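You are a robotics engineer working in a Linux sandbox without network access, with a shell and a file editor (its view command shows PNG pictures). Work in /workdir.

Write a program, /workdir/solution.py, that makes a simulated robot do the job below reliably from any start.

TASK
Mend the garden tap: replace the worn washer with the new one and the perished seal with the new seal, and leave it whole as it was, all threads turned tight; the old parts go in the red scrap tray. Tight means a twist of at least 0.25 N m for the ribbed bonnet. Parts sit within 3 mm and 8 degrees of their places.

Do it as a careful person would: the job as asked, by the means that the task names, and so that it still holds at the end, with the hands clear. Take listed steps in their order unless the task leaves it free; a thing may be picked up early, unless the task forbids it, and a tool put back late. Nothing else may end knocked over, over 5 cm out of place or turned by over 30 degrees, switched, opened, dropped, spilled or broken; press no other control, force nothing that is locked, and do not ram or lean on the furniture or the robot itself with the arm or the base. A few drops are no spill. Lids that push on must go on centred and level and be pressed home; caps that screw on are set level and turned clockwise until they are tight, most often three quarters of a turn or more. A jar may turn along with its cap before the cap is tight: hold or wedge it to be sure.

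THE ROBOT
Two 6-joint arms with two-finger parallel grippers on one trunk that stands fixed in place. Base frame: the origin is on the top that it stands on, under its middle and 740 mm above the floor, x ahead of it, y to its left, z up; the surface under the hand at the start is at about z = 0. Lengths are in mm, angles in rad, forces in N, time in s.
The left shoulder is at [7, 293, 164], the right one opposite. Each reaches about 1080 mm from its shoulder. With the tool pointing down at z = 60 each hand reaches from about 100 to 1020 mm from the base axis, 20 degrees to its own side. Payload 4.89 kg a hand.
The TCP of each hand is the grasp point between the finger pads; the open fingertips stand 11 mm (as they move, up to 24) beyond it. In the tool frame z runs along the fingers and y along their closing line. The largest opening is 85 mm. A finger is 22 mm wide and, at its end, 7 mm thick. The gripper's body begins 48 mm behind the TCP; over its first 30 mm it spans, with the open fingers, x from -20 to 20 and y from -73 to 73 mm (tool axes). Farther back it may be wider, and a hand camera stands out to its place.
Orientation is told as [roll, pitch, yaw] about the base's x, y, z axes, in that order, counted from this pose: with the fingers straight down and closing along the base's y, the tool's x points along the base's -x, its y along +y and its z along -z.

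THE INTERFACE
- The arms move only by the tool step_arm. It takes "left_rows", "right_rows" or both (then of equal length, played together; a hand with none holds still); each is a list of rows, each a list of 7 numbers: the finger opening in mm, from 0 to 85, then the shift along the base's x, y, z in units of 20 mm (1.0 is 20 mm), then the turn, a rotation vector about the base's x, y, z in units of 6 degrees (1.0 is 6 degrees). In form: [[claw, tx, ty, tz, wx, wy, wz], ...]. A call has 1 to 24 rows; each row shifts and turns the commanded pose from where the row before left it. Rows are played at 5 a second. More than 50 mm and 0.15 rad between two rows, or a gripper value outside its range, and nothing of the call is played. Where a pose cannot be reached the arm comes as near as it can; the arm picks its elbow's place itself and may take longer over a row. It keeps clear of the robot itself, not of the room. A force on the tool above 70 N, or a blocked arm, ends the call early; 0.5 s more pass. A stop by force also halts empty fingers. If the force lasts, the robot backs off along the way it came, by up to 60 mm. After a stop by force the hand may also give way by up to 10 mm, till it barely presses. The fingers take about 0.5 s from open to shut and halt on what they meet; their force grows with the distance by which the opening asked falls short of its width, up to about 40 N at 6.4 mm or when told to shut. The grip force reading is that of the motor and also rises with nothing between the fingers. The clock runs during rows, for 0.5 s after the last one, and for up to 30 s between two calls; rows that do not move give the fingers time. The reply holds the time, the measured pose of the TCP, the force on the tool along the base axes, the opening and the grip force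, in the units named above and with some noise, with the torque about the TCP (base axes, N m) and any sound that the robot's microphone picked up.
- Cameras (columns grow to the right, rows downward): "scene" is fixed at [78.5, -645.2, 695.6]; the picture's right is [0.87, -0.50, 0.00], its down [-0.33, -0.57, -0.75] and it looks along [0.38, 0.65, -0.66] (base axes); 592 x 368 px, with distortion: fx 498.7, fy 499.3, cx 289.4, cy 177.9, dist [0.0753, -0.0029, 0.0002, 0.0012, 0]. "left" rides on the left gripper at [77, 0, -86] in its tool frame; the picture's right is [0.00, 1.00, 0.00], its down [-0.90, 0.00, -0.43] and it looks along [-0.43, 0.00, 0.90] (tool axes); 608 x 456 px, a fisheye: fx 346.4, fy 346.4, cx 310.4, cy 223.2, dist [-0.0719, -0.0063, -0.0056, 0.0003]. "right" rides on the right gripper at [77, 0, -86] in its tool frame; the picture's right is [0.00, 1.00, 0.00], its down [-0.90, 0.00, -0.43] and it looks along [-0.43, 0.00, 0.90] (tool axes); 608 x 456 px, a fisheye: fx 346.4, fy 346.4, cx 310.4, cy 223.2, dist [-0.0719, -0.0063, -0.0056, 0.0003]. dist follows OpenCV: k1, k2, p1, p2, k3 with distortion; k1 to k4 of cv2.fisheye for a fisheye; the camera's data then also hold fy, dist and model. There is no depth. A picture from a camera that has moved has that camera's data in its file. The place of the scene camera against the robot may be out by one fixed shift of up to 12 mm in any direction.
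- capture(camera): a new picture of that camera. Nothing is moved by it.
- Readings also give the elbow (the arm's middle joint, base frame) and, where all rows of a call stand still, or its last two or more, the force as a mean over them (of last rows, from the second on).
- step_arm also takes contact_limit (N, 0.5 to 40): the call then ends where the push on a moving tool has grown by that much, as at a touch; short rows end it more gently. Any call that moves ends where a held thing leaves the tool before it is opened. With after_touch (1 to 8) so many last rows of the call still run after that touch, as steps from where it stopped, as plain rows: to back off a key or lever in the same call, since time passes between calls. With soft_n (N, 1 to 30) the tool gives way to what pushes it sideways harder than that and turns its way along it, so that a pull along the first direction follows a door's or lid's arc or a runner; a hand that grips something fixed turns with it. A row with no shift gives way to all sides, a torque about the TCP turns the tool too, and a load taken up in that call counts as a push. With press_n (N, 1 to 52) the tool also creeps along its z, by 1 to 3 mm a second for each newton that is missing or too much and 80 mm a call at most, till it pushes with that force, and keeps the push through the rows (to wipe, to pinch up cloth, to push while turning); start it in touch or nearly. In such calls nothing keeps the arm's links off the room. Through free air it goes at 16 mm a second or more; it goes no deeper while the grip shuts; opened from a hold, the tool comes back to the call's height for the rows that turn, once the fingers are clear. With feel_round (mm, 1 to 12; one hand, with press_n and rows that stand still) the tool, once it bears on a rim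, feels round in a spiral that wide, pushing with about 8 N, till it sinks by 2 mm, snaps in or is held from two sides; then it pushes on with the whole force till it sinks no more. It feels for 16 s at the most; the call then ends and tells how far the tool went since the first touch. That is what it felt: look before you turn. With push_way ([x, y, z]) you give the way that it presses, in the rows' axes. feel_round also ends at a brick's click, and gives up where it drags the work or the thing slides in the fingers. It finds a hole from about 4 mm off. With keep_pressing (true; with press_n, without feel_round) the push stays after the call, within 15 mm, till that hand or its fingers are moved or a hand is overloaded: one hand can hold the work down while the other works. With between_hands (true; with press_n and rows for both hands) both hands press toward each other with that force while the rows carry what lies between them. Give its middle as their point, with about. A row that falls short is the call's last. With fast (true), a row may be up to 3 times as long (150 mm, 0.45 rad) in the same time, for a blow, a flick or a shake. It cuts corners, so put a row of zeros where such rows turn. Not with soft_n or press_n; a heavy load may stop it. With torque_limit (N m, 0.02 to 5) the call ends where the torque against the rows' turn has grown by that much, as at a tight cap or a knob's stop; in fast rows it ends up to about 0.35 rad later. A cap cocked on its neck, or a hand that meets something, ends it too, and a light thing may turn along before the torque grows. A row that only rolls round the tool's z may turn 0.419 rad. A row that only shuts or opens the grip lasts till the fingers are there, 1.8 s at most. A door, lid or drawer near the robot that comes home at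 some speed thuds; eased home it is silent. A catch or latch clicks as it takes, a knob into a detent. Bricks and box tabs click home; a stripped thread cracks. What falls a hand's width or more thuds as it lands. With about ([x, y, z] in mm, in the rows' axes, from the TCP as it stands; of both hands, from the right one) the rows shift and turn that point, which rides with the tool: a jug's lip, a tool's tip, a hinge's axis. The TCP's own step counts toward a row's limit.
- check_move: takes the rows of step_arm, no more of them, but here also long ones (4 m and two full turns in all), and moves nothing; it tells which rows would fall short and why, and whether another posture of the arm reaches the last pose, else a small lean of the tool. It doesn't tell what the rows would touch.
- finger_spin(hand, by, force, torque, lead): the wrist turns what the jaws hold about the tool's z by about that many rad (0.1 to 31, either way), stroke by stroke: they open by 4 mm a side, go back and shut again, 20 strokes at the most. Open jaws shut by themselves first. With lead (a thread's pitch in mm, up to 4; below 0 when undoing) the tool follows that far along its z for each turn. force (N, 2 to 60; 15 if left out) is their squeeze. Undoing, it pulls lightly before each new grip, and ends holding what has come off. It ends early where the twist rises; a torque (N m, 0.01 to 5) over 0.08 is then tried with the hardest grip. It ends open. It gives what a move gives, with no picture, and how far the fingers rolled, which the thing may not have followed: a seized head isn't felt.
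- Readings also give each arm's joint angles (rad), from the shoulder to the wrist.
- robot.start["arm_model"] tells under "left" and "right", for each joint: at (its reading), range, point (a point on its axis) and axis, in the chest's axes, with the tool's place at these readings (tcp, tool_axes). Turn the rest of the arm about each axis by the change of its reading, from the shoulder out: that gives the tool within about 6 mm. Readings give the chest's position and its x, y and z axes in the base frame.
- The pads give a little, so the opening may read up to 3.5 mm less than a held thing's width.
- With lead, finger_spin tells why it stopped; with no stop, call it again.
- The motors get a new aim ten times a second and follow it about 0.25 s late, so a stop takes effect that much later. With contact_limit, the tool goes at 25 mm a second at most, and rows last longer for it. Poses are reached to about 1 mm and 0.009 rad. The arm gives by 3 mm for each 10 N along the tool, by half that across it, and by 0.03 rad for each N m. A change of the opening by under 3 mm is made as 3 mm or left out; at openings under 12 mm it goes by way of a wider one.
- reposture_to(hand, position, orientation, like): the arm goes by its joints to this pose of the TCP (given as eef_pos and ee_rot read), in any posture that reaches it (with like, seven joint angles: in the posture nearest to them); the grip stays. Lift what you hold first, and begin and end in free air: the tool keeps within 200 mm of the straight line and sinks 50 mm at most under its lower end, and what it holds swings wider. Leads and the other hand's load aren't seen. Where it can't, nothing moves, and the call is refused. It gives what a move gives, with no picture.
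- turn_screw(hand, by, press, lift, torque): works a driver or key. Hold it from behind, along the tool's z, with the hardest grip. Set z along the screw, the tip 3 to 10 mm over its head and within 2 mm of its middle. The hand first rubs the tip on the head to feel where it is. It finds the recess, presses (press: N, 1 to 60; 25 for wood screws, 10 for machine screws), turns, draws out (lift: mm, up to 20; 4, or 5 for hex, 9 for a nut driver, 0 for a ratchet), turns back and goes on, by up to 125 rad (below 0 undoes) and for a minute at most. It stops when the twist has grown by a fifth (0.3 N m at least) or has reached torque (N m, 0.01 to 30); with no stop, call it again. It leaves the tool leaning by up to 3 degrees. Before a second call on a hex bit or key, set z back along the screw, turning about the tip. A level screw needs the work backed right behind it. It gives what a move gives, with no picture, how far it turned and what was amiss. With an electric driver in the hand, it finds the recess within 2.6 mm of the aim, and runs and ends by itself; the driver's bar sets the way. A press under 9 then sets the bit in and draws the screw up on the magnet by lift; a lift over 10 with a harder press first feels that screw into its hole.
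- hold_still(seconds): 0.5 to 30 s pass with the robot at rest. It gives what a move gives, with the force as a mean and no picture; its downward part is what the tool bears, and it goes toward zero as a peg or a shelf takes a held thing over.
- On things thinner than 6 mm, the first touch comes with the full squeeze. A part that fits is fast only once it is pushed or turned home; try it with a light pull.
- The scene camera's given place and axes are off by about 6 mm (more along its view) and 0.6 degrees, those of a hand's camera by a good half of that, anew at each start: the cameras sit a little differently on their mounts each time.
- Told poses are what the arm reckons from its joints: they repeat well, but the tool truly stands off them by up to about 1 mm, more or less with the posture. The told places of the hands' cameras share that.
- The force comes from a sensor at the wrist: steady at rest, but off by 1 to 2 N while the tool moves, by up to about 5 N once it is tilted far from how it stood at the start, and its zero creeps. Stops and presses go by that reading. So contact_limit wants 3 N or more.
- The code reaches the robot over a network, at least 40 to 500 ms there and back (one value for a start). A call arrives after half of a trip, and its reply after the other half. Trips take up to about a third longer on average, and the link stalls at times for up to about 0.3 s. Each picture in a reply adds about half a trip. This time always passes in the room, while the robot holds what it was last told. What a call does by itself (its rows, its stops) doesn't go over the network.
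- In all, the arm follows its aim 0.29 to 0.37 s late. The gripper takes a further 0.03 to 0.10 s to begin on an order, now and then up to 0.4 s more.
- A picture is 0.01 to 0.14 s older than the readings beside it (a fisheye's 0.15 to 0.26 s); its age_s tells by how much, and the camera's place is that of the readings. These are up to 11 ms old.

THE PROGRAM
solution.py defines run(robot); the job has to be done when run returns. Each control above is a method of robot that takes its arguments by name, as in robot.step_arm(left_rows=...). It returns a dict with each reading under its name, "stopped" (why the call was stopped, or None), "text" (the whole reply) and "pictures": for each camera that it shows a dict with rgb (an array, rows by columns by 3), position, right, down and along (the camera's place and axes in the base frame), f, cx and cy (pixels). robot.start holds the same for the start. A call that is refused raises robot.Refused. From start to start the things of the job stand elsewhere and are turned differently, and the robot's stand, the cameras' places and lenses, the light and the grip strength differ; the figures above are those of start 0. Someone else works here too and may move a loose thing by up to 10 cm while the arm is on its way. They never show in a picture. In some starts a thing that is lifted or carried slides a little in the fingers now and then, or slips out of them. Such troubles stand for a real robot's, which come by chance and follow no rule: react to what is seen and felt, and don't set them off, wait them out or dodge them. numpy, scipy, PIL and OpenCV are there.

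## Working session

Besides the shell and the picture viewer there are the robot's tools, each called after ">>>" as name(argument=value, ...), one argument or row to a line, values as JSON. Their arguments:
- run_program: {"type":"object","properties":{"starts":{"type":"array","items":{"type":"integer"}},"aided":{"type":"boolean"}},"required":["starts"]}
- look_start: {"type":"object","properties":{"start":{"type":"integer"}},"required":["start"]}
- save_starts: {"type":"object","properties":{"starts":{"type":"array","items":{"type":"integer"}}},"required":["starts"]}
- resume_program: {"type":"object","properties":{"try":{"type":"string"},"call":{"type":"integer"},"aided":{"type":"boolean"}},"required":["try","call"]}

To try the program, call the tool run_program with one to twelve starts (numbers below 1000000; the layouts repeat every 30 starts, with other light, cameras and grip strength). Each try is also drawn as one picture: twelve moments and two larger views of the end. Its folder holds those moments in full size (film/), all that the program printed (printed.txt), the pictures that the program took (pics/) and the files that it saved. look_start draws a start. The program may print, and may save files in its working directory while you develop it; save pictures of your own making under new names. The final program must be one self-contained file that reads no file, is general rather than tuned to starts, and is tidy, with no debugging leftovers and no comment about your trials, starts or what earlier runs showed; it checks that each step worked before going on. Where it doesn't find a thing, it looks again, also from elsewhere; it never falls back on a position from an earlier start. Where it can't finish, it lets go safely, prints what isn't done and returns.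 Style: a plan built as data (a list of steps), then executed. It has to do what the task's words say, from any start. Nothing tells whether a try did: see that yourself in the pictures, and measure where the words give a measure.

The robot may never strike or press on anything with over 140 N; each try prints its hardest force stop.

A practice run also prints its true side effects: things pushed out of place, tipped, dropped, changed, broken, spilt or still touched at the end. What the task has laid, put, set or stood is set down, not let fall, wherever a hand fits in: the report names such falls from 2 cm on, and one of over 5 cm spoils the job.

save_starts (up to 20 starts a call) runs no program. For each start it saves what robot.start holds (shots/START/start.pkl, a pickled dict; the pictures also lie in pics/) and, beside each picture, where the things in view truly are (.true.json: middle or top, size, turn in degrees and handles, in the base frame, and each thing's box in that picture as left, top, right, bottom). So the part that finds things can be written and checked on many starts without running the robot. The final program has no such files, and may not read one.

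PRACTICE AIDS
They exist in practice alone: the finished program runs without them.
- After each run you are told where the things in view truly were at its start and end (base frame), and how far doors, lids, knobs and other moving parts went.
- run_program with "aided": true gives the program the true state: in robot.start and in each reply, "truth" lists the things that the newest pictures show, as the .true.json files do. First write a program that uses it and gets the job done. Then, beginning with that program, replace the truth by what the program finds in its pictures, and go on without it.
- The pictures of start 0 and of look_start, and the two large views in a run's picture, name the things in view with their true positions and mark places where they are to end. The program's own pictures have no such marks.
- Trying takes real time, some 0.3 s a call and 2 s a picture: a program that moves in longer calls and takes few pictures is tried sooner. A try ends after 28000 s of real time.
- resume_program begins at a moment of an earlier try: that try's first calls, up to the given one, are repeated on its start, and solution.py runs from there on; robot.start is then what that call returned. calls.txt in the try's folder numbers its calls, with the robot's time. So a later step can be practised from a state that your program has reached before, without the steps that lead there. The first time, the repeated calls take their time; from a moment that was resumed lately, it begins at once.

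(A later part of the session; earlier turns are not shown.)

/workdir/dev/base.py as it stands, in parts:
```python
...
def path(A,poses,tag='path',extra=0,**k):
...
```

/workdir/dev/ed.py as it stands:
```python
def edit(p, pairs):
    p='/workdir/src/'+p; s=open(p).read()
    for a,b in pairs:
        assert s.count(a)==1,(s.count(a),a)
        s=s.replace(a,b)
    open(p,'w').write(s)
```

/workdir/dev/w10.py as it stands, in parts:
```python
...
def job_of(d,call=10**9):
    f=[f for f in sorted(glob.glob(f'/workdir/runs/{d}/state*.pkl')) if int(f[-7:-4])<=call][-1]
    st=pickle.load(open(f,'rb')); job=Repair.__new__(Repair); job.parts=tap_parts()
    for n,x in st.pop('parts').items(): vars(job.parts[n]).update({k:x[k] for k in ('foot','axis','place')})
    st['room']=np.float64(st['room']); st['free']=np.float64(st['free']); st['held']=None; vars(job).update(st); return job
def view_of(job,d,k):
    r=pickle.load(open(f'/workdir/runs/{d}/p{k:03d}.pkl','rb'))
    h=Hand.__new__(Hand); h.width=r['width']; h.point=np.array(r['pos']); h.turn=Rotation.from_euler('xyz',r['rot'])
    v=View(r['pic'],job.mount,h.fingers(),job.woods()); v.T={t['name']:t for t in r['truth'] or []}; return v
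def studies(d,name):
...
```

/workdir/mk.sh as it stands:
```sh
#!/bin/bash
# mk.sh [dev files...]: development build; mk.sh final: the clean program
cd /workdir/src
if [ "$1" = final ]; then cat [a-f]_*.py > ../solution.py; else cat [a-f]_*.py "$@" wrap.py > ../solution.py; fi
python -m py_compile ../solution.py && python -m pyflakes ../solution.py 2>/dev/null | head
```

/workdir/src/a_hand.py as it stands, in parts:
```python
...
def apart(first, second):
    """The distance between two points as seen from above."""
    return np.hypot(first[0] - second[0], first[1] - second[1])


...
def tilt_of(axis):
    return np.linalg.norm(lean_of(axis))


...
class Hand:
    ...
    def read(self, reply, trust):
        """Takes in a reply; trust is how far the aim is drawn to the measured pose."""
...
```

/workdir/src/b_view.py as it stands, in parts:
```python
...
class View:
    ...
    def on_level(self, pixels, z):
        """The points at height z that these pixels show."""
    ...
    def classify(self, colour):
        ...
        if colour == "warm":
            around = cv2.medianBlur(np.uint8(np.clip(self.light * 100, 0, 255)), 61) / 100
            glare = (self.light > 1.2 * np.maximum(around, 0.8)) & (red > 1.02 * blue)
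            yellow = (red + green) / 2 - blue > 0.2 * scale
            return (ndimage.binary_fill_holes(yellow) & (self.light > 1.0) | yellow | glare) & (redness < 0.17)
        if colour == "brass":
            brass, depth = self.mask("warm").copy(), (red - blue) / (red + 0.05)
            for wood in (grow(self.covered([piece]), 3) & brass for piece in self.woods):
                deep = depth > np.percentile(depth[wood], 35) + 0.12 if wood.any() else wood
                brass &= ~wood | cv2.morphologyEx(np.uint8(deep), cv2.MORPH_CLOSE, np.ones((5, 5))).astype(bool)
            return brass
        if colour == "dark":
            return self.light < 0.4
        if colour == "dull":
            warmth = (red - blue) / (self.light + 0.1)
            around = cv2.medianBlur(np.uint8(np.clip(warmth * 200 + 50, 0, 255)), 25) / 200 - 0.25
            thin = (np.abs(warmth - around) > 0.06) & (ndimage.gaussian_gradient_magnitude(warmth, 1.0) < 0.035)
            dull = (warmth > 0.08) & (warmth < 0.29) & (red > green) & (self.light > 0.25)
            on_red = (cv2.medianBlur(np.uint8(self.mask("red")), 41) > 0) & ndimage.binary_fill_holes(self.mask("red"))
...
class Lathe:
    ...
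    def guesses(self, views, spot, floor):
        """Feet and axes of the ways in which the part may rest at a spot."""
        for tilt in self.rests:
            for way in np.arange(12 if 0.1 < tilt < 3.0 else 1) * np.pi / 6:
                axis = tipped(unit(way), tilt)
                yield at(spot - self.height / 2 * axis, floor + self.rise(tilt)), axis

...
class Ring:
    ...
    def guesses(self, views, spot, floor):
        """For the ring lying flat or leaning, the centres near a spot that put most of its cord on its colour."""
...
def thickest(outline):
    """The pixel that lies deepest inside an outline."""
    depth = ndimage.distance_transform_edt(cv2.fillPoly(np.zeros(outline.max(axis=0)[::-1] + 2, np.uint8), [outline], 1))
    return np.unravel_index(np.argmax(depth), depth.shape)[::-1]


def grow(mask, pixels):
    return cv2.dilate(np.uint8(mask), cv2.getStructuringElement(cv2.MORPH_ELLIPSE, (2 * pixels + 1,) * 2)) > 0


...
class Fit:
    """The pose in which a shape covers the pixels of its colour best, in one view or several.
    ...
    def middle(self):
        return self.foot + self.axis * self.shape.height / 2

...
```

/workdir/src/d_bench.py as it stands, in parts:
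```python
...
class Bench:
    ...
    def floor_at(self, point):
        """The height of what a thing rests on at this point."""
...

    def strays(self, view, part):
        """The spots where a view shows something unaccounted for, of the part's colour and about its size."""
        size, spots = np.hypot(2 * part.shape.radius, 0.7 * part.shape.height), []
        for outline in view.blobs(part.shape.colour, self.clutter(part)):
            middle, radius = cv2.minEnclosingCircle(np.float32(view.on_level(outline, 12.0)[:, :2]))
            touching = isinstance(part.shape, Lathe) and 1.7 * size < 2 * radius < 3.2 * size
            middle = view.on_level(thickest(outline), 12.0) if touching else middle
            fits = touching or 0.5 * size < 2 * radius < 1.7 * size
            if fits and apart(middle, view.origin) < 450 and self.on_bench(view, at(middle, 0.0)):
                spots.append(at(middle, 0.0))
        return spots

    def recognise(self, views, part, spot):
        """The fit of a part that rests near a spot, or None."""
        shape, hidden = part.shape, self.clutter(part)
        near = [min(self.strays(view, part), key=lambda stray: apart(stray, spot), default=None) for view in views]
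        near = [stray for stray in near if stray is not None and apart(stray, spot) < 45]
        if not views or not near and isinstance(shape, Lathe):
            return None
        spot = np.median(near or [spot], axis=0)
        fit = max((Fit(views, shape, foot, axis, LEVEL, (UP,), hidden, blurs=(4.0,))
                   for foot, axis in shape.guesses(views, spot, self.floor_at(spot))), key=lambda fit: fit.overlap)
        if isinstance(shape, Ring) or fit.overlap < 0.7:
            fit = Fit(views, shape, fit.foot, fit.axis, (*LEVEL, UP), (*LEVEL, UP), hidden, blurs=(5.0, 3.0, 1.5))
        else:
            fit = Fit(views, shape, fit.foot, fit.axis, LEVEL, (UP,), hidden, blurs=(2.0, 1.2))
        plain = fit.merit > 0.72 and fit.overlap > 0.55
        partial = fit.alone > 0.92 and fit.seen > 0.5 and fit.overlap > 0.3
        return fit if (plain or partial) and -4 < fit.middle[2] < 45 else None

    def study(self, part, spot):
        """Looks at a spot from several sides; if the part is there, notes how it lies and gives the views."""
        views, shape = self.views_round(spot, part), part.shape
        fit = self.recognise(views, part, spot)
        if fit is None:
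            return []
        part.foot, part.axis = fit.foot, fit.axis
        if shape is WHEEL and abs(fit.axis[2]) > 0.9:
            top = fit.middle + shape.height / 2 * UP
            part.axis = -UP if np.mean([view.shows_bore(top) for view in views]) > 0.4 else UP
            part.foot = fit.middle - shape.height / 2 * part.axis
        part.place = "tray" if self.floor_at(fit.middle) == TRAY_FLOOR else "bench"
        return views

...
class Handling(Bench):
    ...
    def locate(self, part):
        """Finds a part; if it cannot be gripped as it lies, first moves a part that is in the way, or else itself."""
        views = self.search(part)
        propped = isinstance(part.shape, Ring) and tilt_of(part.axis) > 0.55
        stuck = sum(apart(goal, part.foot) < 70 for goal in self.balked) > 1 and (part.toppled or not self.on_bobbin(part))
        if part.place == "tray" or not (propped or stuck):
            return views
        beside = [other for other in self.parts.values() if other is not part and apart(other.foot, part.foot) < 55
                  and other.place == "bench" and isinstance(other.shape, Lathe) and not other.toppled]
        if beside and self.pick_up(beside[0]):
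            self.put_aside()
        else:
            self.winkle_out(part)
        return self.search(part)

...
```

```bash
cd /workdir; cat src/wrap.py src/x5.py src/x2.py src/x3.py; cat dev/w14.py dev/w13.py dev/lg.sh dev/f.sh dev/pm.py
```

```text
# ---------------------------------------------------------------- development wrapper
import pickle, traceback, builtins, functools
np.set_printoptions(suppress=True, precision=2, linewidth=220)
_LOG = open('log.txt', 'a', buffering=1)
def P(*a): builtins.print(*a, file=_LOG)
class Proxy:
    def __init__(s, r):
        s.r = r; s.start = r.start; s.Refused = r.Refused; s.n = 0; s.calls = 0; s.truth = None; s.last = r.start
    def __getattr__(s, name):
        def call(**k):
            s.calls += 1
            d = getattr(s.r, name)(**k)
            if name == 'check_move':
                P(f'  #{s.calls} check', d['text'][:150].replace('\n', ' ')); return d
            if name == 'capture':
                s.n += 1; p = d['pictures'][k['camera']]; p['id'] = s.n
                rec = {'pic': p, 'mount': None, 'truth': d.get('truth'), 'pos': s.last['right_eef_pos'], 'rot': s.last['right_ee_rot'], 'width': s.last['right_width']}
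                pickle.dump(rec, open(f'p{s.n:03d}.pkl', 'wb')); s.truth = d.get('truth')
                T = [(t['name'].split()[-1][:7] if 'seal' not in t['name'] and 'washer' not in t['name'] else t['name'][:3] + t['name'].split()[-1][:4], [int(v) for v in t['centre']], t['tilt']) for t in (d.get('truth') or []) if 'centre' in t and not any(w in t['name'] for w in ('leaflet', 'oil', 'dish'))]
                P(f'  #{s.calls} PIC {s.n}', ' '.join(f'{a}{b}{"/" + str(c) if c else ""}'.replace(' ', '') for a, b, c in T)); return d
            s.last = d
            side = 'left' if 'left_rows' in k else 'right'
            ex = [l[:110] for l in d['text'].split('\n') if l and not l.startswith(('left_', 'right_', 'time', 'chest', 'head')) and 'allow a turn' not in l and 'so far' not in l]
            o = {a: b for a, b in k.items() if not a.endswith('_rows')}
            P(f'  #{s.calls} {name[:4]}{len(k.get(side + "_rows", []))} t{d["time"]:.0f}', d[side + '_eef_pos'], d[side + '_ee_rot'], 'F', d[side + '_wrist_force'], 'Tz', d[side + '_torque'][2], 'w', d[side + '_width'], o or '', ex or '')
            return d
        return call
def _short(v):
    if isinstance(v, (str, int, bool, type(None))): return v
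    if isinstance(v, (float, np.floating)): return round(float(v), 2)
    if isinstance(v, np.ndarray): return np.round(v, 2).tolist() if v.size < 10 else 'arr'
    if isinstance(v, (tuple, list)): return [_short(x) for x in v[:8]]
    if hasattr(v, 'name'): return v.name
    if hasattr(v, 'score'): return ('FIT', _short(v.foot), _short(v.axis), _short(np.degrees(v.tilt)), _short(v.score), _short(v.alone), _short(v.seen))
    return type(v).__name__
_STEPS = [s[1].__name__ for s in globals().get('PLAN', [])]
def _save(job, name):
    st = {k: v for k, v in vars(job).items() if k not in ('robot', 'hand')}
    st['parts'] = {n: {k: v for k, v in vars(p).items() if k != 'shape'} for n, p in job.parts.items()}
    st['held'] = job.held.name if job.held else None
    st['aim'] = job.hand.aim; st['opening'] = job.hand.opening
    for k in ('free', 'room'): st[k] = None if st[k] is None else np.float16(st[k])
    pickle.dump(st, open(f'state{job.robot.calls:03d}.pkl', 'wb')); P('STATE after', name, 'call', job.robot.calls)
def _restore(job, path):
    st = pickle.load(open(path, 'rb'))
    for n, d in st.pop('parts').items():
        vars(job.parts[n]).update({k: d[k] for k in ('foot', 'axis', 'twist', 'place')})
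        if d['place'] == 'tap' and n != 'new seal': job.parts[n].foot = at(st['tap'], job.parts[n].seat)
    job.hand.aim = st.pop('aim'); job.hand.opening = st.pop('opening'); h = st.pop('held'); job.held = job.parts[h] if h else None
    for k in ('free', 'room'): st[k] = np.float64(st[k])
    if st['room'].min() >= 0: st['room'] = st['room'] - CELL * ndimage.distance_transform_edt(st['room'] == 0)
    st.setdefault('balked', []); vars(job).update(st)
def _trace(cls, names):
    for n in names:
        f = getattr(cls, n)
        def g(self, *a, _f=f, _n=n, **k):
            P('>', _n, _short(a) if _n != 'choose' else '', {x: _short(y) for x, y in k.items()} or '')
            try: r = _f(self, *a, **k)
            except Exception as e:
                P('<!', _n, repr(e), '' if isinstance(e, Trouble) else traceback.format_exc()); raise
            if r is not None: P('<', _n, _short(r))
            if _n == 'survey': P('SURVEY', self.mount[:3], np.degrees(self.mount[3:]), self.tap, self.heading, self.tray, self.bobbin, self.parts['new washer'].foot)
            if _n in ('sight', 'study', 'on_neck'): P('   AT', a[0].name, a[0].place, a[0].foot + a[0].axis * a[0].shape.height / 2, 'tilt', round(np.degrees(tilt_of(a[0].axis))), 'way', round(np.degrees(bearing(a[0].axis))), getattr(Fit, 'last', ''))
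            if _n == 'gauge_held_seal': P('   HELD', self.in_hand(), Fit.last)
            if _n in _STEPS: _save(self, _n)
            return r
        setattr(cls, n, g)
if 'Bench' in globals():
    for c in (Bench, Handling, Repair):
        if c: _trace(c, [n for n, f in vars(c).items() if callable(f) and not n.startswith('_') and n not in globals().get('QUIET', ('look','rise','mid_yaw','lean_at','obstacles','yaws','tap_top','cruise','route','go','align','descend','on_bench','floor_at','in_hand','carrying','check_hold','astride','views_from','as_it_was','chart','on_tap','woods','clutter','crowding','on_bench','strays','aslant','views_round','yaw_along','free_spots','gaps','ways_down','balks','hooking','lose','on_bobbin'))])
    PLAN = [(t, getattr(Repair, a.__name__), *r) for t, a, *r in PLAN]
_fi = Fit.__init__
def _fi2(self, *a, **k):
    _fi(self, *a, **k); Fit.last = f'[sc {self.score:.2f} al {self.alone:.2f} seen {self.seen:.2f} ov {self.overlap:.2f}]'
Fit.__init__ = _fi2
_run = globals().get('dev_run') or run
def run(robot):
    try: _run(Proxy(robot))
    except Exception:
        P(traceback.format_exc()); builtins.print(traceback.format_exc()[-600:])

import os, random
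_run0 = run
class Dropper:
    def __init__(s, r):
        s.r = r; s.start = r.start; s.Refused = r.Refused; s.job = None; s.left = None; s.part = None; s.count = 0
        s.rnd = random.Random(int(os.getcwd().split('start')[-1]))
        s.todo = {'bonnet': 1}; s.more = 2
    def __getattr__(s, name):
        if name != 'step_arm': return getattr(s.r, name)
        def call(**k):
            job = s.job; rows = k.get('right_rows')
            if not job or not rows: return s.r.step_arm(**k)
            if job.held is not s.part:
                s.part = job.held; s.left = None
                if s.part and s.part.name in s.todo:
                    s.todo[s.part.name] -= 1
                    if s.todo[s.part.name] == 0: s.left = s.rnd.randint(2, 26); s.z0 = job.hand.aim[2]; s.up = False
            if s.left is not None and 'contact_limit' not in k:
                z = job.hand.aim[2]
                for i, r in enumerate(rows):
                    z += 20 * r[3]; s.up = s.up or z > s.z0 + 17
                    s.left -= s.up
                    if s.left <= 0:
                        cut = [list(q) for q in rows[:i + 3]] + [[0] * 7] * 2
                        cut = cut[:i] + [[s.part.opening] + q[1:] for q in cut[i:]]
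                        d = dict(s.r.step_arm(right_rows=cut[-24:] if len(cut) <= 24 else cut[:24])); s.left = None
                        P('DROP', s.part.name, d['right_eef_pos']); s.more -= 1; s.todo['bonnet'] = s.rnd.choice([1, 2, 2, 3, 3]) if s.more > 0 else -1
                        d['stopped'] = 'left'; d['text'] += ' the held thing left the tool'
                        return d
            return s.r.step_arm(**k)
        return call
_init0 = Bench.__init__
def _init1(self, robot): _init0(self, robot); robot.job = self
Bench.__init__ = _init1
def dev_run(robot): _run0(Dropper(robot))

import os, random
_run0 = run
class Dropper:
    def __init__(s, r):
        s.r = r; s.start = r.start; s.Refused = r.Refused; s.job = None; s.left = None; s.part = None; s.count = 0
        s.rnd = random.Random(int(os.getcwd().split('start')[-1]))
        names = list(tap_parts()); s.rnd.shuffle(names); s.todo = {n: s.rnd.choice([1, 1, 2] if 'seal' not in n and n != 'new washer' else [1]) for n in [n for n in names if n != "handwheel"][:3]}
    def __getattr__(s, name):
        if name != 'step_arm': return getattr(s.r, name)
        def call(**k):
            job = s.job; rows = k.get('right_rows')
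            if not job or not rows: return s.r.step_arm(**k)
            if job.held is not s.part:
                s.part = job.held; s.left = None
                if s.part and s.part.name in s.todo:
                    s.todo[s.part.name] -= 1
                    if s.todo[s.part.name] == 0: s.left = s.rnd.randint(2, 14); s.z0 = job.hand.aim[2]; s.up = False
            if s.left is not None and 'contact_limit' not in k:
                z = job.hand.aim[2]
                for i, r in enumerate(rows):
                    z += 20 * r[3]; s.up = s.up or z > s.z0 + 17
                    s.left -= s.up
                    if s.left <= 0:
                        cut = [list(q) for q in rows[:i + 3]] + [[0] * 7] * 2
                        cut = cut[:i] + [[s.part.opening] + q[1:] for q in cut[i:]]
                        d = dict(s.r.step_arm(right_rows=cut[-24:] if len(cut) <= 24 else cut[:24])); s.left = None
                        P('DROP', s.part.name, d['right_eef_pos'])
                        d['stopped'] = 'left'; d['text'] += ' the held thing left the tool'
                        return d
            return s.r.step_arm(**k)
        return call
_init0 = Bench.__init__
def _init1(self, robot): _init0(self, robot); robot.job = self
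Bench.__init__ = _init1
def dev_run(robot): _run0(Dropper(robot))

def dev_run(robot):
    s = int(os.getcwd().split('start')[-1]); run_, call, name, first, last = CASES[s]
    job = Repair.__new__(Repair); job.robot = robot; job.hand = Hand(robot, 'right'); job.parts = tap_parts()
    aim = job.hand.aim.copy()
    _restore(job, f'/workdir/runs/{run_}_start{s}/state{call:03d}.pkl')
    job.hand.aim = aim; job.held = None; job.balked = []
    if name: job.lose(job.parts[name], job.hand.point)
    for title, action, *arguments in PLAN[first:last]:
        for _ in range(TRIES):
            trouble = attempt(action, job, *arguments)
            if trouble is None: break
            print(title, trouble)
            if attempt(job.recover): attempt(job.let_go)
import os
CASES = {209: ('057', 131, 'worn washer', 6, 7)}
exec(open('/workdir/dev/w10.py').read())
KEY = {'old seal': 'perished seal', 'handwheel': 'blue handwheel', 'bonnet': 'ribbed bonnet', 'spindle': 'brass spindle'}
_fi=Fit.__init__
def _f2(s,*a,**k): _fi(s,*a,**k); Fit.last=s
Fit.__init__=_f2
def one(a):
    d,name,(spot,ks,call,line)=a; key=KEY.get(name,name)
    job=job_of(d,call); vs=[view_of(job,d,k) for k in ks]; t=next((v.T[key] for v in vs if key in v.T),None); t0=time.time()
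    # the other parts as they truly were
    for n,p in job.parts.items():
        if n!=name and p.place=='hand': p.place='lost'
    part=job.parts[name]; part.place='lost'; Fit.last=None
    ok=job.recognise(vs,part,spot); f=Fit.last
    c=np.array(t["centre"]) if t else np.array([spot[0],spot[1],18.])
    good=ok and np.linalg.norm(ok.middle-c)<6
    if not ok and apart(spot,c)>45 and (not f or f.overlap<MINOV): return None
    tag='GOOD' if good else 'FALSE' if ok else 'miss' if apart(spot,c)<=45 else 'none'
    if not f: return f'{tag} {d[-3:]} {name} {ks} off {apart(spot,c):.0f} nothing z {c[2]:.0f} tilt {t and t["tilt"]}'
    return f"{tag} {d[-3:]} {name} {ks[0]} off {apart(spot,c):3.0f} sc {f.score:.2f} al {f.alone:.2f} seen {f.seen:.2f} ov {f.overlap:.2f} err {f.middle-c} z {c[2]:.0f} tilt {np.degrees(f.tilt):.0f}/{t and t['tilt']} {time.time()-t0:.0f}s"
MINOV=0.35
from multiprocessing import Pool
J=[]
for a in sys.argv[1:]:
    name,pat,n=a.split(':'); name=name.replace('.',' ')
    for d in sorted(glob.glob('/workdir/runs/'+pat)):
        d=os.path.basename(d); J+=[(d,name,s) for s in studies(d,name)[:int(n)]]
cv2.setNumThreads(1)
with Pool(2) as p: print('\n'.join(filter(None,p.map(one,J,chunksize=1))))
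exec(open('/workdir/dev/w10.py').read())
# usage: name out run:pics ...   crops round the true place, with the mask
KEY = {'old seal': 'perished seal', 'handwheel': 'blue handwheel', 'bonnet': 'ribbed bonnet', 'spindle': 'brass spindle'}
tiles=[]
for a in sys.argv[1:]:
    name,d,ks=a.split(':'); name=name.replace('.',' ')
    for k in map(int,ks.split(',')):
        job=job_of(d); v=view_of(job,d,k); part=job.parts[name]
        c=np.array(v.T[KEY.get(name,name)]['centre']) if KEY.get(name,name) in v.T else last
        last=c
        u=v.project(c).astype(int); R=60
        im=cv2.copyMakeBorder(v.picture['rgb'],R*3,R*3,R*3,R*3,0); m=cv2.copyMakeBorder(np.uint8(v.mask(part.shape.colour))*255,R*3,R*3,R*3,R*3,0)
        sl=np.s_[u[1]+2*R:u[1]+4*R,u[0]+2*R:u[0]+4*R]
        t=np.vstack([im[sl],np.dstack([m[sl]]*3)]); t=cv2.resize(t,None,fx=1.7,fy=1.7); cv2.putText(t,f'{d[-3:]}:{k}',(2,12),0,0.45,(255,255,0)); tiles.append(t)
n=6
while len(tiles)%n: tiles.append(tiles[0]*0)
cv2.imwrite('/workdir/v/a.png',np.vstack([np.hstack(tiles[i:i+n]) for i in range(0,len(tiles),n)])[...,::-1])
#!/bin/bash
# lg.sh run from-pattern lines : compact log
awk -v p="$2" -v n="$3" 'f==0 && $0~p {f=1} f==1 && n-->0' /workdir/runs/$1/log.txt | grep -v -e "check every row is in reach" -e "^> choose" -e "^> inspect" -e "^> free_spot" -e "^< over " | sed -e "s/stopped in row \([0-9]*\) (right hand): the force on the tool changed by as much as was asked; the commanded pose now /TOUCH \1/" -e "s/'contact_limit'/cl/" -e 's/, /,/g' -e 's/\[0\.0[0-9]*,-\?0\.0[0-9]*,/[~,/; s/\[-0\.0[0-9]*,-\?0\.0[0-9]*,/[~,/' | cut -c1-${4:-200}
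#!/bin/bash
# keep only the named things of the PIC lines
python3 -c "
import sys,re
keep=sys.argv[1:]
for l in sys.stdin:
    if ' PIC ' in l:
        w=l.split(); l='  '+' '.join(w[:3]+[x for x in w[3:] if any(x.startswith(k) for k in keep)])+'\n'
    sys.stdout.write(l)" "$@"
import sys,cv2,pickle,numpy as np
# pm.py out cols scale [x0 y0 x1 y1] dir:ids ...   (pictures turned by 180 degrees)
a=sys.argv[1:]; out,cols,sc=a[0],int(a[1]),float(a[2]); a=a[3:]; box=None
if ':' not in a[0]: box=list(map(int,a[:4])); a=a[4:]
ims=[]
for spec in a:
    d,ids=spec.split(':')
    for i in ids.split(','):
        for k in (range(int(i.split('-')[0]),int(i.split('-')[1])+1) if '-' in i else [int(i)]):
            try: im=pickle.load(open(f'/workdir/runs/{d}/p{k:03d}.pkl','rb'))['pic']['rgb'][::-1,::-1,::-1]
            except FileNotFoundError: continue
            if box: im=im[box[1]:box[3],box[0]:box[2]]
            im=cv2.resize(np.ascontiguousarray(im),None,fx=sc,fy=sc,interpolation=cv2.INTER_CUBIC if sc>1 else cv2.INTER_AREA)
            cv2.putText(im,f'{d.split("start")[-1]}:{k}',(3,14),0,0.5,(0,255,255),1); ims.append(im)
while len(ims)%cols: ims.append(np.zeros_like(ims[0]))
cv2.imwrite(out,np.vstack([np.hstack(ims[i:i+cols]) for i in range(0,len(ims),cols)]))
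```

```bash
cd /workdir; cat dev/w10.py; ./mk.sh; python dev/w13.py bonnet:063_start294:16,17,18,29,30,31 spindle:063_start278:39,42 bonnet:063_start290:12,13,14,15; grep -v GOOD /tmp/before.txt | cut -c1-170
```

```text
import sys,re,os,glob,pickle,time
for _f in sorted(glob.glob('/workdir/src/[a-e]_*.py')): exec(compile(open(_f).read(),_f,'exec'))
np.set_printoptions(suppress=True,precision=1,linewidth=200)
def job_of(d,call=10**9):
    f=[f for f in sorted(glob.glob(f'/workdir/runs/{d}/state*.pkl')) if int(f[-7:-4])<=call][-1]
    st=pickle.load(open(f,'rb')); job=Repair.__new__(Repair); job.parts=tap_parts()
    for n,x in st.pop('parts').items(): vars(job.parts[n]).update({k:x[k] for k in ('foot','axis','place')})
    st['room']=np.float64(st['room']); st['free']=np.float64(st['free']); st['held']=None; vars(job).update(st); return job
def view_of(job,d,k):
    r=pickle.load(open(f'/workdir/runs/{d}/p{k:03d}.pkl','rb'))
    h=Hand.__new__(Hand); h.width=r['width']; h.point=np.array(r['pos']); h.turn=Rotation.from_euler('xyz',r['rot'])
    v=View(r['pic'],job.mount,h.fingers(),job.woods()); v.T={t['name']:t for t in r['truth'] or []}; return v
def studies(d,name):
    L=open(f'/workdir/runs/{d}/log.txt').read().split('\n'); out=[]; cur=None
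    for l in L:
        m=re.match(r"> study \['"+name+r"', \[(.*)\]\]",l)
        if m: cur=[np.array(eval(m.group(1))),[],0]
        m=re.match(r"  #(\d+) PIC (\d+)",l)
        if m and cur: cur[1].append(int(m.group(2))); cur[2]=int(m.group(1))
        if l.startswith('   AT') and cur:
            if cur[1]: out.append((*cur,l))
            cur=None
    return out
miss 259 bonnet [12, 13, 14] off 0 nothing z 18 tilt None
FALSE 259 bonnet 20 off   0 sc 1.00 al 0.89 seen 0.93 ov 0.84 err [39.1 -5.1  0.5] z 18 tilt 180/None 4s
FALSE 259 bonnet 23 off   0 sc 1.00 al 0.87 seen 0.93 ov 0.83 err [-5.8 11.7  0.5] z 18 tilt 180/None 3s
miss 259 bonnet [29] off 0 nothing z 18 tilt None
miss 259 bonnet [32, 33, 34] off 0 nothing z 18 tilt None
miss 290 bonnet 12 off  27 sc 0.97 al 0.51 seen 0.56 ov 0.75 err [-19.4 -11.2 -67.3] z 144 tilt 111/73 4s
miss 294 bonnet 16 off   1 sc 0.83 al 0.82 seen 0.83 ov 0.72 err [-1.8  5.2  8.5] z 29 tilt 152/180 4s
miss 294 bonnet 29 off   2 sc 0.85 al 0.81 seen 0.87 ov 0.74 err [-1.3  0.6  5.4] z 29 tilt 167/180 4s
none 224 spindle 148 off 139 sc 1.00 al 0.23 seen 0.90 ov 0.47 err [138.9 -61.3   4.8] z 8 tilt 2/97 3s
FALSE 278 spindle 39 off   5 sc 0.89 al 0.96 seen 0.87 ov 0.73 err [ 2.1  1.8 -8.5] z 18 tilt 122/97 3s
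FALSE 278 spindle 42 off  27 sc 0.89 al 0.94 seen 0.86 ov 0.72 err [ 2.4  1.6 -9.8] z 18 tilt 123/97 3s
FALSE 213 new washer 53 off 161 sc 1.00 al 0.76 seen 0.94 ov 0.72 err [130.6  76.8   7.2] z 16 tilt 6/108 2s
none 224 new washer 124 off 263 sc 1.00 al 0.04 seen 1.00 ov 0.45 err [-134.3  218.7  -19. ] z 8 tilt 175/103 2s
FALSE 269 new washer 52 off   6 sc 0.97 al 0.88 seen 0.46 ov 0.71 err [ 2.1  0.3 -7.7] z 15 tilt 102/114 2s
```

View /workdir/v/a.png

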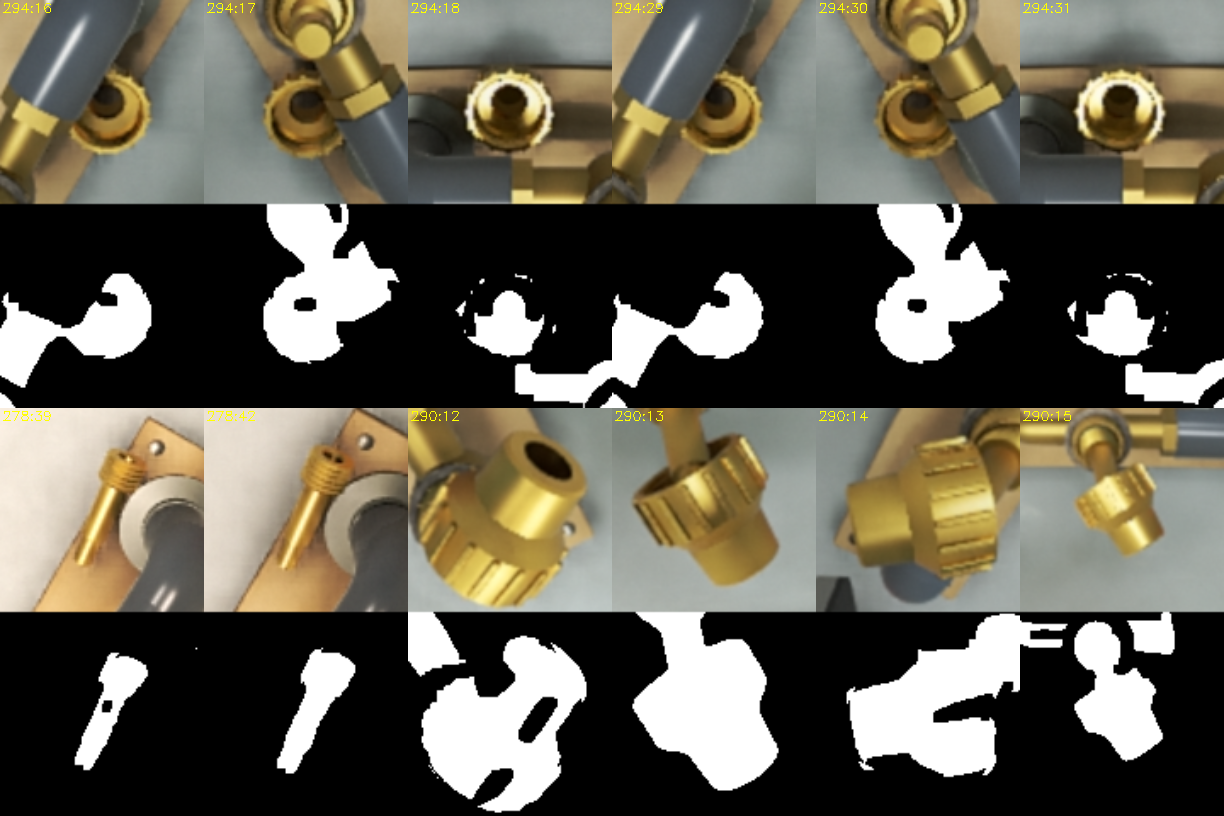

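```bash
cd /workdir; cat > /tmp/e1.py <<'EOF'
import sys; sys.path.insert(0,'/workdir/dev')
from ed import edit
edit('b_view.py', [('''                deep = depth > np.percentile(depth[wood], 35) + 0.12 if wood.any() else wood
                brass &= ~wood | cv2.morphologyEx(np.uint8(deep), cv2.MORPH_CLOSE, np.ones((5, 5))).astype(bool)
''','''                if wood.any():
                    deep = depth > np.percentile(depth[wood], 35) + 0.12
                    shine = grow(deep, 5) & (green > 1.35 * np.percentile(green[wood & ~deep], 80))
                    brass &= ~wood | (cv2.morphologyEx(np.uint8(deep | shine), cv2.MORPH_CLOSE, np.ones((5, 5))) > 0)
''')])
EOF
python /tmp/e1.py; python dev/w13.py bonnet:063_start294:16,17,18,29,30,31 spindle:063_start278:39,42 bonnet:063_start290:12,13,14,15; time python dev/w14.py 'bonnet:06[023]*:5' 'spindle:06[023]*:4' 'new.washer:06[023]*:4' > /tmp/after.txt; cut -d' ' -f1 /tmp/after.txt | sort | uniq -c;  grep -v GOOD /tmp/after.txt | cut -c1-170
```

```text
      6 FALSE
     57 GOOD
      4 miss
      2 none
miss 259 bonnet [12, 13, 14] off 0 nothing z 18 tilt None
FALSE 259 bonnet 20 off   0 sc 1.00 al 0.89 seen 0.93 ov 0.84 err [39.1 -5.1  0.5] z 18 tilt 180/None 3s
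FALSE 259 bonnet 23 off   0 sc 1.00 al 0.87 seen 0.93 ov 0.83 err [-5.8 11.7  0.5] z 18 tilt 180/None 3s
miss 259 bonnet [29] off 0 nothing z 18 tilt None
miss 259 bonnet [32, 33, 34] off 0 nothing z 18 tilt None
miss 290 bonnet [12, 13, 14] off 27 nothing z 144 tilt 73
none 224 spindle 148 off 139 sc 1.00 al 0.23 seen 0.90 ov 0.46 err [139.  -61.4   4.7] z 8 tilt 2/97 2s
FALSE 278 spindle 39 off   5 sc 0.89 al 0.96 seen 0.87 ov 0.73 err [ 2.1  1.8 -8.5] z 18 tilt 122/97 2s
FALSE 278 spindle 42 off  27 sc 0.89 al 0.94 seen 0.86 ov 0.72 err [ 2.4  1.6 -9.8] z 18 tilt 123/97 2s
FALSE 213 new washer 53 off 161 sc 1.00 al 0.76 seen 0.94 ov 0.72 err [130.6  76.8   7.2] z 16 tilt 6/108 2s
none 224 new washer 124 off 263 sc 1.00 al 0.09 seen 1.00 ov 0.46 err [-134.8  220.1  -17.1] z 8 tilt 167/103 2s
FALSE 269 new washer 52 off   6 sc 0.97 al 0.88 seen 0.46 ov 0.71 err [ 2.1  0.3 -7.7] z 15 tilt 102/114 1s
real	1m7.334s
user	2m12.793s
sys	0m0.546s
```

View /workdir/v/a.png

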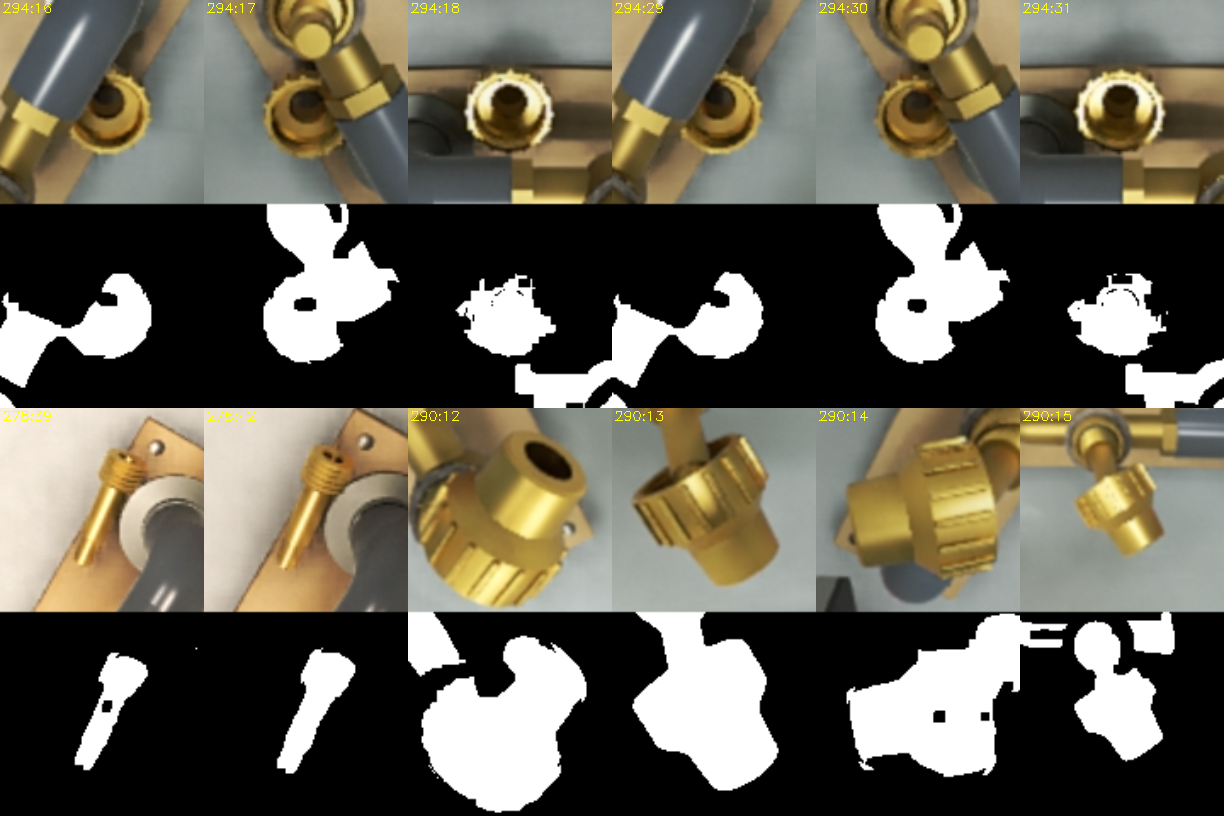

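```bash
cd /workdir; cat > /tmp/e1.py <<'EOF'
import sys; sys.path.insert(0,'/workdir/dev')
from ed import edit
edit('d_bench.py', [('''    def strays(self, view, part):
''','''    def strays(self, view, part, perch=0.0):
'''),
('view.on_level(outline, 12.0)[:, :2]','view.on_level(outline, perch + 12)[:, :2]'),
('view.on_level(thickest(outline), 12.0)','view.on_level(thickest(outline), perch + 12)'),
('''    def recognise(self, views, part, spot):
        """The fit of a part that rests near a spot, or None."""
''','''    def recognise(self, views, part, spot, perch=0.0):
        """The fit of a part that rests near a spot, on the bench or caught at about the height perch, or None."""
'''),
('min(self.strays(view, part), key=lambda stray: apart(stray, spot), default=None)','min(self.strays(view, part, perch), key=lambda stray: apart(stray, spot), default=None)'),
('shape.guesses(views, spot, self.floor_at(spot))','shape.guesses(views, spot, perch or self.floor_at(spot))'),
('if isinstance(shape, Ring) or fit.overlap < 0.7:','if isinstance(shape, Ring) or perch or fit.overlap < 0.7:'),
('''        return fit if (plain or partial) and -4 < fit.middle[2] < 45 else None
''','''        if perch:
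            return fit if plain and 60 < fit.middle[2] < 170 and 12 < apart(fit.middle, self.tap) < 45 else None
        return fit if (plain or partial) and -4 < fit.middle[2] < 45 else None
'''),
('''        fit = self.recognise(views, part, spot)
        if fit is None:
''','''        perches = (0.0, 85.0, 125.0) if isinstance(shape, Lathe) and apart(spot, self.tap) < 48 else (0.0,)
        fit = next(filter(None, (self.recognise(views, part, spot, perch) for perch in perches)), None)
        if fit is None:
'''),
('propped = isinstance(part.shape, Ring) and tilt_of(part.axis) > 0.55','propped = part.foot[2] > 60 or isinstance(part.shape, Ring) and tilt_of(part.axis) > 0.55'),
])
EOF
python /tmp/e1.py
cat > dev/w17.py <<'EOF'
exec(open('/workdir/dev/w10.py').read())
KEY = {'old seal': 'perished seal', 'handwheel': 'blue handwheel', 'bonnet': 'ribbed bonnet', 'spindle': 'brass spindle'}
_fi=Fit.__init__
def _f2(s,*a,**k): _fi(s,*a,**k); Fit.last=s
Fit.__init__=_f2
def one(a):
    d,name,(spot,ks,call,line)=a; key=KEY.get(name,name)
    try: job=job_of(d,call)
    except Exception: return None
    if apart(spot,job.tap)>48: return None
    vs=[view_of(job,d,k) for k in ks]; t=next((v.T[key] for v in vs if key in v.T),None)
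    for n,p in job.parts.items():
        if n!=name and p.place=='hand': p.place='lost'
    part=job.parts[name]; part.place='lost'; out=[]
    c=np.array(t["centre"]) if t else np.array([spot[0],spot[1],-1.])
    for perch in (85.,125.):
        Fit.last=None; ok=job.recognise(vs,part,spot,perch); f=Fit.last
        if f: out.append(f"{'YES' if ok else 'no '} {d} {name} {ks[0]} p{perch:.0f} sc {f.score:.2f} al {f.alone:.2f} seen {f.seen:.2f} ov {f.overlap:.2f} mid {f.middle-job.tap} true {c-job.tap} tilt {np.degrees(f.tilt):.0f}/{t and t['tilt']}")
    return '\n'.join(out) or f'-- {d} {name} {ks[0]} true {c-job.tap}'
from multiprocessing import Pool
J=[]
for a in sys.argv[1:]:
    name,pat,n=a.split(':'); name=name.replace('.',' ')
    for d in sorted(glob.glob('/workdir/runs/'+pat)):
        d=os.path.basename(d)
        if os.path.exists(f'/workdir/runs/{d}/log.txt'): J+=[(d,name,s) for s in studies(d,name)[:int(n)]]
cv2.setNumThreads(1)
with Pool(2) as p: print('\n'.join(filter(None,p.map(one,J,chunksize=1))))
EOF
time python dev/w17.py 'bonnet:06[0-3]*:5' 'spindle:06[0-3]*:4' 'new.washer:06[0-3]*:4' 'worn.washer:06[0-3]*:4' 2>&1 | cut -c1-190
```

```text
no  062_start259 bonnet 12 p125 sc 0.63 al 0.83 seen 0.61 ov 0.57 mid [ 12.5  20.4 140.7] true [ 0.  0. -1.] tilt 9/None
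no  062_start259 bonnet 32 p125 sc 0.64 al 0.83 seen 0.61 ov 0.57 mid [ 12.5  20.9 140.1] true [ 0.  0. -1.] tilt 9/None
-- 063_start275 bonnet 12 true [506.6 183.4  18. ]
-- 063_start275 bonnet 33 true [506.6 183.4  18. ]
no  063_start278 bonnet 12 p125 sc 0.49 al 0.86 seen 0.79 ov 0.45 mid [-12.4 -25.8 138.7] true [-89.1 -64.6  19. ] tilt 83/101
-- 063_start287 bonnet 12 true [-851.5 -130.8 -720. ]
-- 063_start287 bonnet 25 true [-851.5 -130.8 -720. ]
-- 063_start287 bonnet 38 true [-851.5 -130.8 -720. ]
no  063_start290 bonnet 12 p85 sc 1.00 al 0.48 seen 0.63 ov 0.78 mid [ 1.  -1.  89.2] true [ 23.4  12.8 144. ] tilt 6/73
YES 063_start290 bonnet 12 p125 sc 0.97 al 0.91 seen 0.95 ov 0.90 mid [ 22.8  13.1 146.1] true [ 23.4  12.8 144. ] tilt 75/73
no  063_start291 bonnet 12 p125 sc 0.27 al 0.89 seen 0.83 ov 0.25 mid [ 36.6 -14.1 147.7] true [105.2  36.8  19. ] tilt 171/0
no  063_start298 bonnet 57 p85 sc 0.93 al 0.59 seen 0.71 ov 0.78 mid [ 1.8 -2.9 92.8] true [-65.6 -21.   20. ] tilt 144/90
no  063_start298 bonnet 57 p125 sc 0.92 al 0.64 seen 0.74 ov 0.80 mid [ -1.4   6.7 101.8] true [-65.6 -21.   20. ] tilt 93/90
-- 060_start221 spindle 13 true [-298.3 -186.6    8. ]
no  060_start224 spindle 144 p125 sc 0.45 al 0.79 seen 0.69 ov 0.37 mid [ 24.3 -22.2 132.1] true [-49.4 107.    8. ] tilt 103/97
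no  060_start239 spindle 17 p85 sc 0.11 al 1.00 seen 0.82 ov 0.11 mid [67.9 26.7 95.9] true [128.5  29.4  12. ] tilt 95/97
no  060_start239 spindle 17 p125 sc 0.39 al 0.91 seen 0.52 ov 0.37 mid [ 32.3  28.1 141.7] true [128.5  29.4  12. ] tilt 95/97
no  060_start239 spindle 32 p125 sc 0.28 al 0.94 seen 0.73 ov 0.26 mid [ 30.8  14.4 139.2] true [128.5  29.4  12. ] tilt 120/97
-- 062_start250 spindle 13 true [149.4 -35.5   8. ]
no  062_start250 spindle 18 p125 sc 0.16 al 0.98 seen 0.99 ov 0.14 mid [ 60.7 -37.  135.6] true [149.4 -35.5   8. ] tilt 83/97
no  063_start278 spindle 35 p125 sc 0.39 al 0.80 seen 0.84 ov 0.33 mid [-17.2  17.2 117.2] true [-36.1  84.4  18. ] tilt 108/97
no  060_start213 new washer 49 p85 sc 0.28 al 1.00 seen 0.94 ov 0.26 mid [48.2  3.3 90.5] true [-36.3 -67.2  16. ] tilt 89/108
no  060_start213 new washer 49 p125 sc 0.91 al 0.66 seen 0.66 ov 0.71 mid [ 13.5   1.6 135. ] true [-36.3 -67.2  16. ] tilt 18/108
no  062_start250 new washer 60 p125 sc 0.31 al 0.85 seen 0.90 ov 0.26 mid [-22.9  -2.9 135.8] true [-139.6   -3.5   16. ] tilt 87/0
no  062_start256 new washer 49 p85 sc 1.00 al 0.19 seen 0.69 ov 0.51 mid [11.2 -0.5 83. ] true [33.9  4.4 26. ] tilt 100/0
no  062_start256 new washer 53 p85 sc 1.00 al 0.00 seen 0.77 ov 0.52 mid [ 5.3 -2.2 83.3] true [33.9  4.4 26. ] tilt 6/0
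no  062_start256 new washer 57 p85 sc 1.00 al 0.18 seen 0.74 ov 0.59 mid [ 9.1  7.2 88.1] true [33.9  4.4 26. ] tilt 164/0
-- 062_start269 new washer 48 true [39.3 38.  15. ]
no  062_start269 new washer 55 p85 sc 0.11 al 0.97 seen 0.66 ov 0.10 mid [53.3 41.3 86. ] true [39.3 38.  15. ] tilt 83/114
no  062_start269 new washer 58 p85 sc 0.13 al 0.99 seen 0.78 ov 0.13 mid [51.8 55.7 88.2] true [42.3 38.  12. ] tilt 119/126
-- 060_start230 worn washer 38 true [ -63.2 -232.6   22. ]
-- 063_start278 worn washer 68 true [-135.1 -205.6    8. ]
real	0m37.589s
user	1m12.754s
sys	0m0.245s
```

```bash
cd /workdir; sed -i 's/perches = (0.0, 85.0, 125.0)/perches = (0.0, NECK_RIM, NECK_RIM + 23)/' src/d_bench.py; for s in 290 294; do grep -n -e STATE -e DROP runs/063_start$s/log.txt | head -6; dev/lg.sh 063_start$s DROP 12 150; done; ls runs | tail -3
```

```text
5:STATE after stow_left_arm call 3
32:STATE after survey call 27
58:STATE after take_off call 40
108:DROP bonnet [286.6, -44.0, 203.6]
DROP bonnet [286.6,-44.0,203.6]
  #79 step2 t136 [286.5,-44.0,203.6] [~,2.622] F [-0.8,0.4,0.6] Tz 0.0 w 0.0  
  #80 step2 t137 [286.5,-44.0,203.6] [~,2.622] F [-0.7,0.4,0.3] Tz 0.0 w 56.9  
<! put_aside Trouble('the bonnet slipped out of the fingers') 
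<! unscrew_bonnet Trouble('the bonnet slipped out of the fingers') 
> recover [] 
> unscrew_bonnet [] 
> take_off ['bonnet'] 
> fetch ['bonnet'] 
> grasp_in_tap ['bonnet',-1.57] 
  #81 step24 t143 [272.7,-49.1,203.7] [~,-0.738] F [0.2,0.8,0.2] Tz 0.01 w 56.9  
  #82 step8 t145 [268.7,-50.3,187.3] [~,-1.573] F [-0.4,0.4,0.7] Tz 0.01 w 56.9  
5:STATE after stow_left_arm call 3
32:STATE after survey call 27
59:STATE after take_off call 41
103:DROP bonnet [217.9, -99.0, 163.1]
130:DROP bonnet [308.4, -21.3, 204.4]
DROP bonnet [217.9,-99.0,163.1]
  #77 step2 t156 [217.9,-99.1,163.0] [~,-2.988] F [-1.3,-0.3,-0.4] Tz 0.0 w 10.0  
  #78 step24 t157 [217.9,-99.0,163.0] [~,-2.988] F [-0.9,0.1,0.3] Tz -0.01 w 10.0 {cl: 3.0} ['TOUCH 2l']
  #79 step2 t159 [217.9,-99.1,162.9] [~,-2.988] F [-1.3,-0.1,-0.8] Tz 0.0 w 56.4  
<! draw_out Trouble('the bonnet slipped out of the fingers') 
<! unscrew_bonnet Trouble('the bonnet slipped out of the fingers') 
> recover [] 
  #80 step1 t160 [217.8,-99.4,203.3] [~,-2.988] F [-0.6,-0.7,-0.4] Tz -0.01 w 56.4  
> unscrew_bonnet [] 
> take_off ['bonnet'] 
> fetch ['bonnet'] 
> grasp_in_tap ['bonnet',-1.57] 
063_start294
063_start298
063_start299
```

```bash
cd /workdir; dev/lg.sh 063_start294 'DROP bonnet .308' 5 150; sed -i "s/^CASES = .*/CASES = {290: ('063', 40, 'bonnet', 3, 4), 294: ('063', 41, 'bonnet', 3, 4)}/" src/x3.py; sed -i 's/    if name: job.lose(job.parts\[name\], job.hand.point)/    job.base = at(robot.start["arm_model"]["right"]["point"][0], 0.0) if "arm_model" in robot.start else job.base\n    if name: job.lose(job.parts[name], job.hand.point)/' src/x3.py; ./mk.sh x3.py
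```

```text
DROP bonnet [308.4,-21.3,204.4]
  #89 step2 t182 [308.4,-21.3,204.4] [~,-1.049] F [-1.1,-0.6,0.6] Tz 0.0 w 0.0  
  #90 step2 t185 [308.4,-21.3,204.3] [~,-1.049] F [-1.0,-0.4,0.5] Tz 0.01 w 55.9  
<! put_aside Trouble('the bonnet slipped out of the fingers') 
<! take_off Trouble('the bonnet slipped out of the fingers') 
```

>>> resume_program(
  try="063_start290",
  call=80,
  aided=true,
)

```text
start 290: the program ran to its end; ended at 309 s after 105 calls; force stops 0; side effects: none; picture: runs/064_start290/film.png
truly, at the start (base frame, mm): new washer middle [369.0, -137.0, 16.0], turned 108.0 degrees; new seal middle [223.0, -263.0, 21.0], turned -81.0 degrees; ribbed bonnet middle [268.0, -50.0, 110.0], turned -90.0 degrees; blue handwheel middle [268.0, -50.0, 152.0], turned -90.0 degrees; perished seal middle [268.0, -50.0, 90.0], turned -90.0 degrees; tap scrap top [288.0, 200.0, 4.0], turned -90.0 degrees; garden tap leaflet middle [615.0, -90.0, 133.0], turned -84.0 degrees; lid middle [678.0, 430.0, 153.0], turned -90.0 degrees; red scrap tray middle [288.0, 200.0, 11.0], turned -90.0 degrees
truly, at the end (base frame, mm): new washer middle [369.0, -137.0, 16.0], turned 108.0 degrees; new seal middle [223.0, -263.0, 21.0], turned -81.0 degrees; brass spindle middle [270.0, -49.0, 125.0], turned -91.0 degrees; ribbed bonnet middle [367.0, -15.0, 19.0], turned 120.0 degrees; blue handwheel middle [168.0, -80.0, 11.0], turned 0.0 degrees; perished seal middle [268.0, -50.0, 90.0], turned -90.0 degrees; tap scrap top [288.0, 200.0, 4.0], turned -90.0 degrees; red scrap tray middle [288.0, 200.0, 11.0], turned -90.0 degrees; garden tap leaflet middle [615.0, -90.0, 133.0], turned -84.0 degrees; single bobbin block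 middle [223.0, -263.0, 11.0], turned -81.0 degrees
```

>>> resume_program(
  try="063_start294",
  call=90,
  aided=true,
)

```text
start 294: the program ran to its end; ended at 234 s after 37 calls; force stops 0; side effects: none; picture: runs/065_start294/film.png
truly, at the start (base frame, mm): new washer middle [216.0, -247.0, 16.0], turned -41.0 degrees; new seal middle [285.0, -242.0, 21.0], turned -94.0 degrees; brass spindle middle [218.0, -100.0, 125.0], turned -90.0 degrees; ribbed bonnet middle [218.0, -100.0, 110.0], turned -90.0 degrees; blue handwheel middle [218.0, -100.0, 152.0], turned -90.0 degrees; perished seal middle [218.0, -100.0, 90.0], turned -90.0 degrees; tap scrap top [238.0, 150.0, 4.0], turned -90.0 degrees; garden tap leaflet middle [493.0, 18.0, 133.0], turned -98.0 degrees; steel parts dish middle [598.0, -620.0, 21.0], turned -90.0 degrees
truly, at the end (base frame, mm): new washer middle [216.0, -247.0, 16.0], turned -41.0 degrees; new seal middle [285.0, -242.0, 21.0], turned -94.0 degrees; brass spindle middle [218.0, -99.0, 125.0], turned -90.0 degrees; ribbed bonnet middle [246.0, -53.0, 29.0], turned -114.0 degrees; blue handwheel middle [120.0, -136.0, 11.0], turned 0.0 degrees; perished seal middle [218.0, -100.0, 90.0], turned -90.0 degrees; tap scrap top [238.0, 150.0, 4.0], turned -90.0 degrees; garden tap leaflet middle [493.0, 18.0, 133.0], turned -98.0 degrees; red scrap tray middle [238.0, 150.0, 11.0], turned -90.0 degrees; single bobbin block middle [285.0, -242.0, 11.0], turned -94.0 degrees
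```

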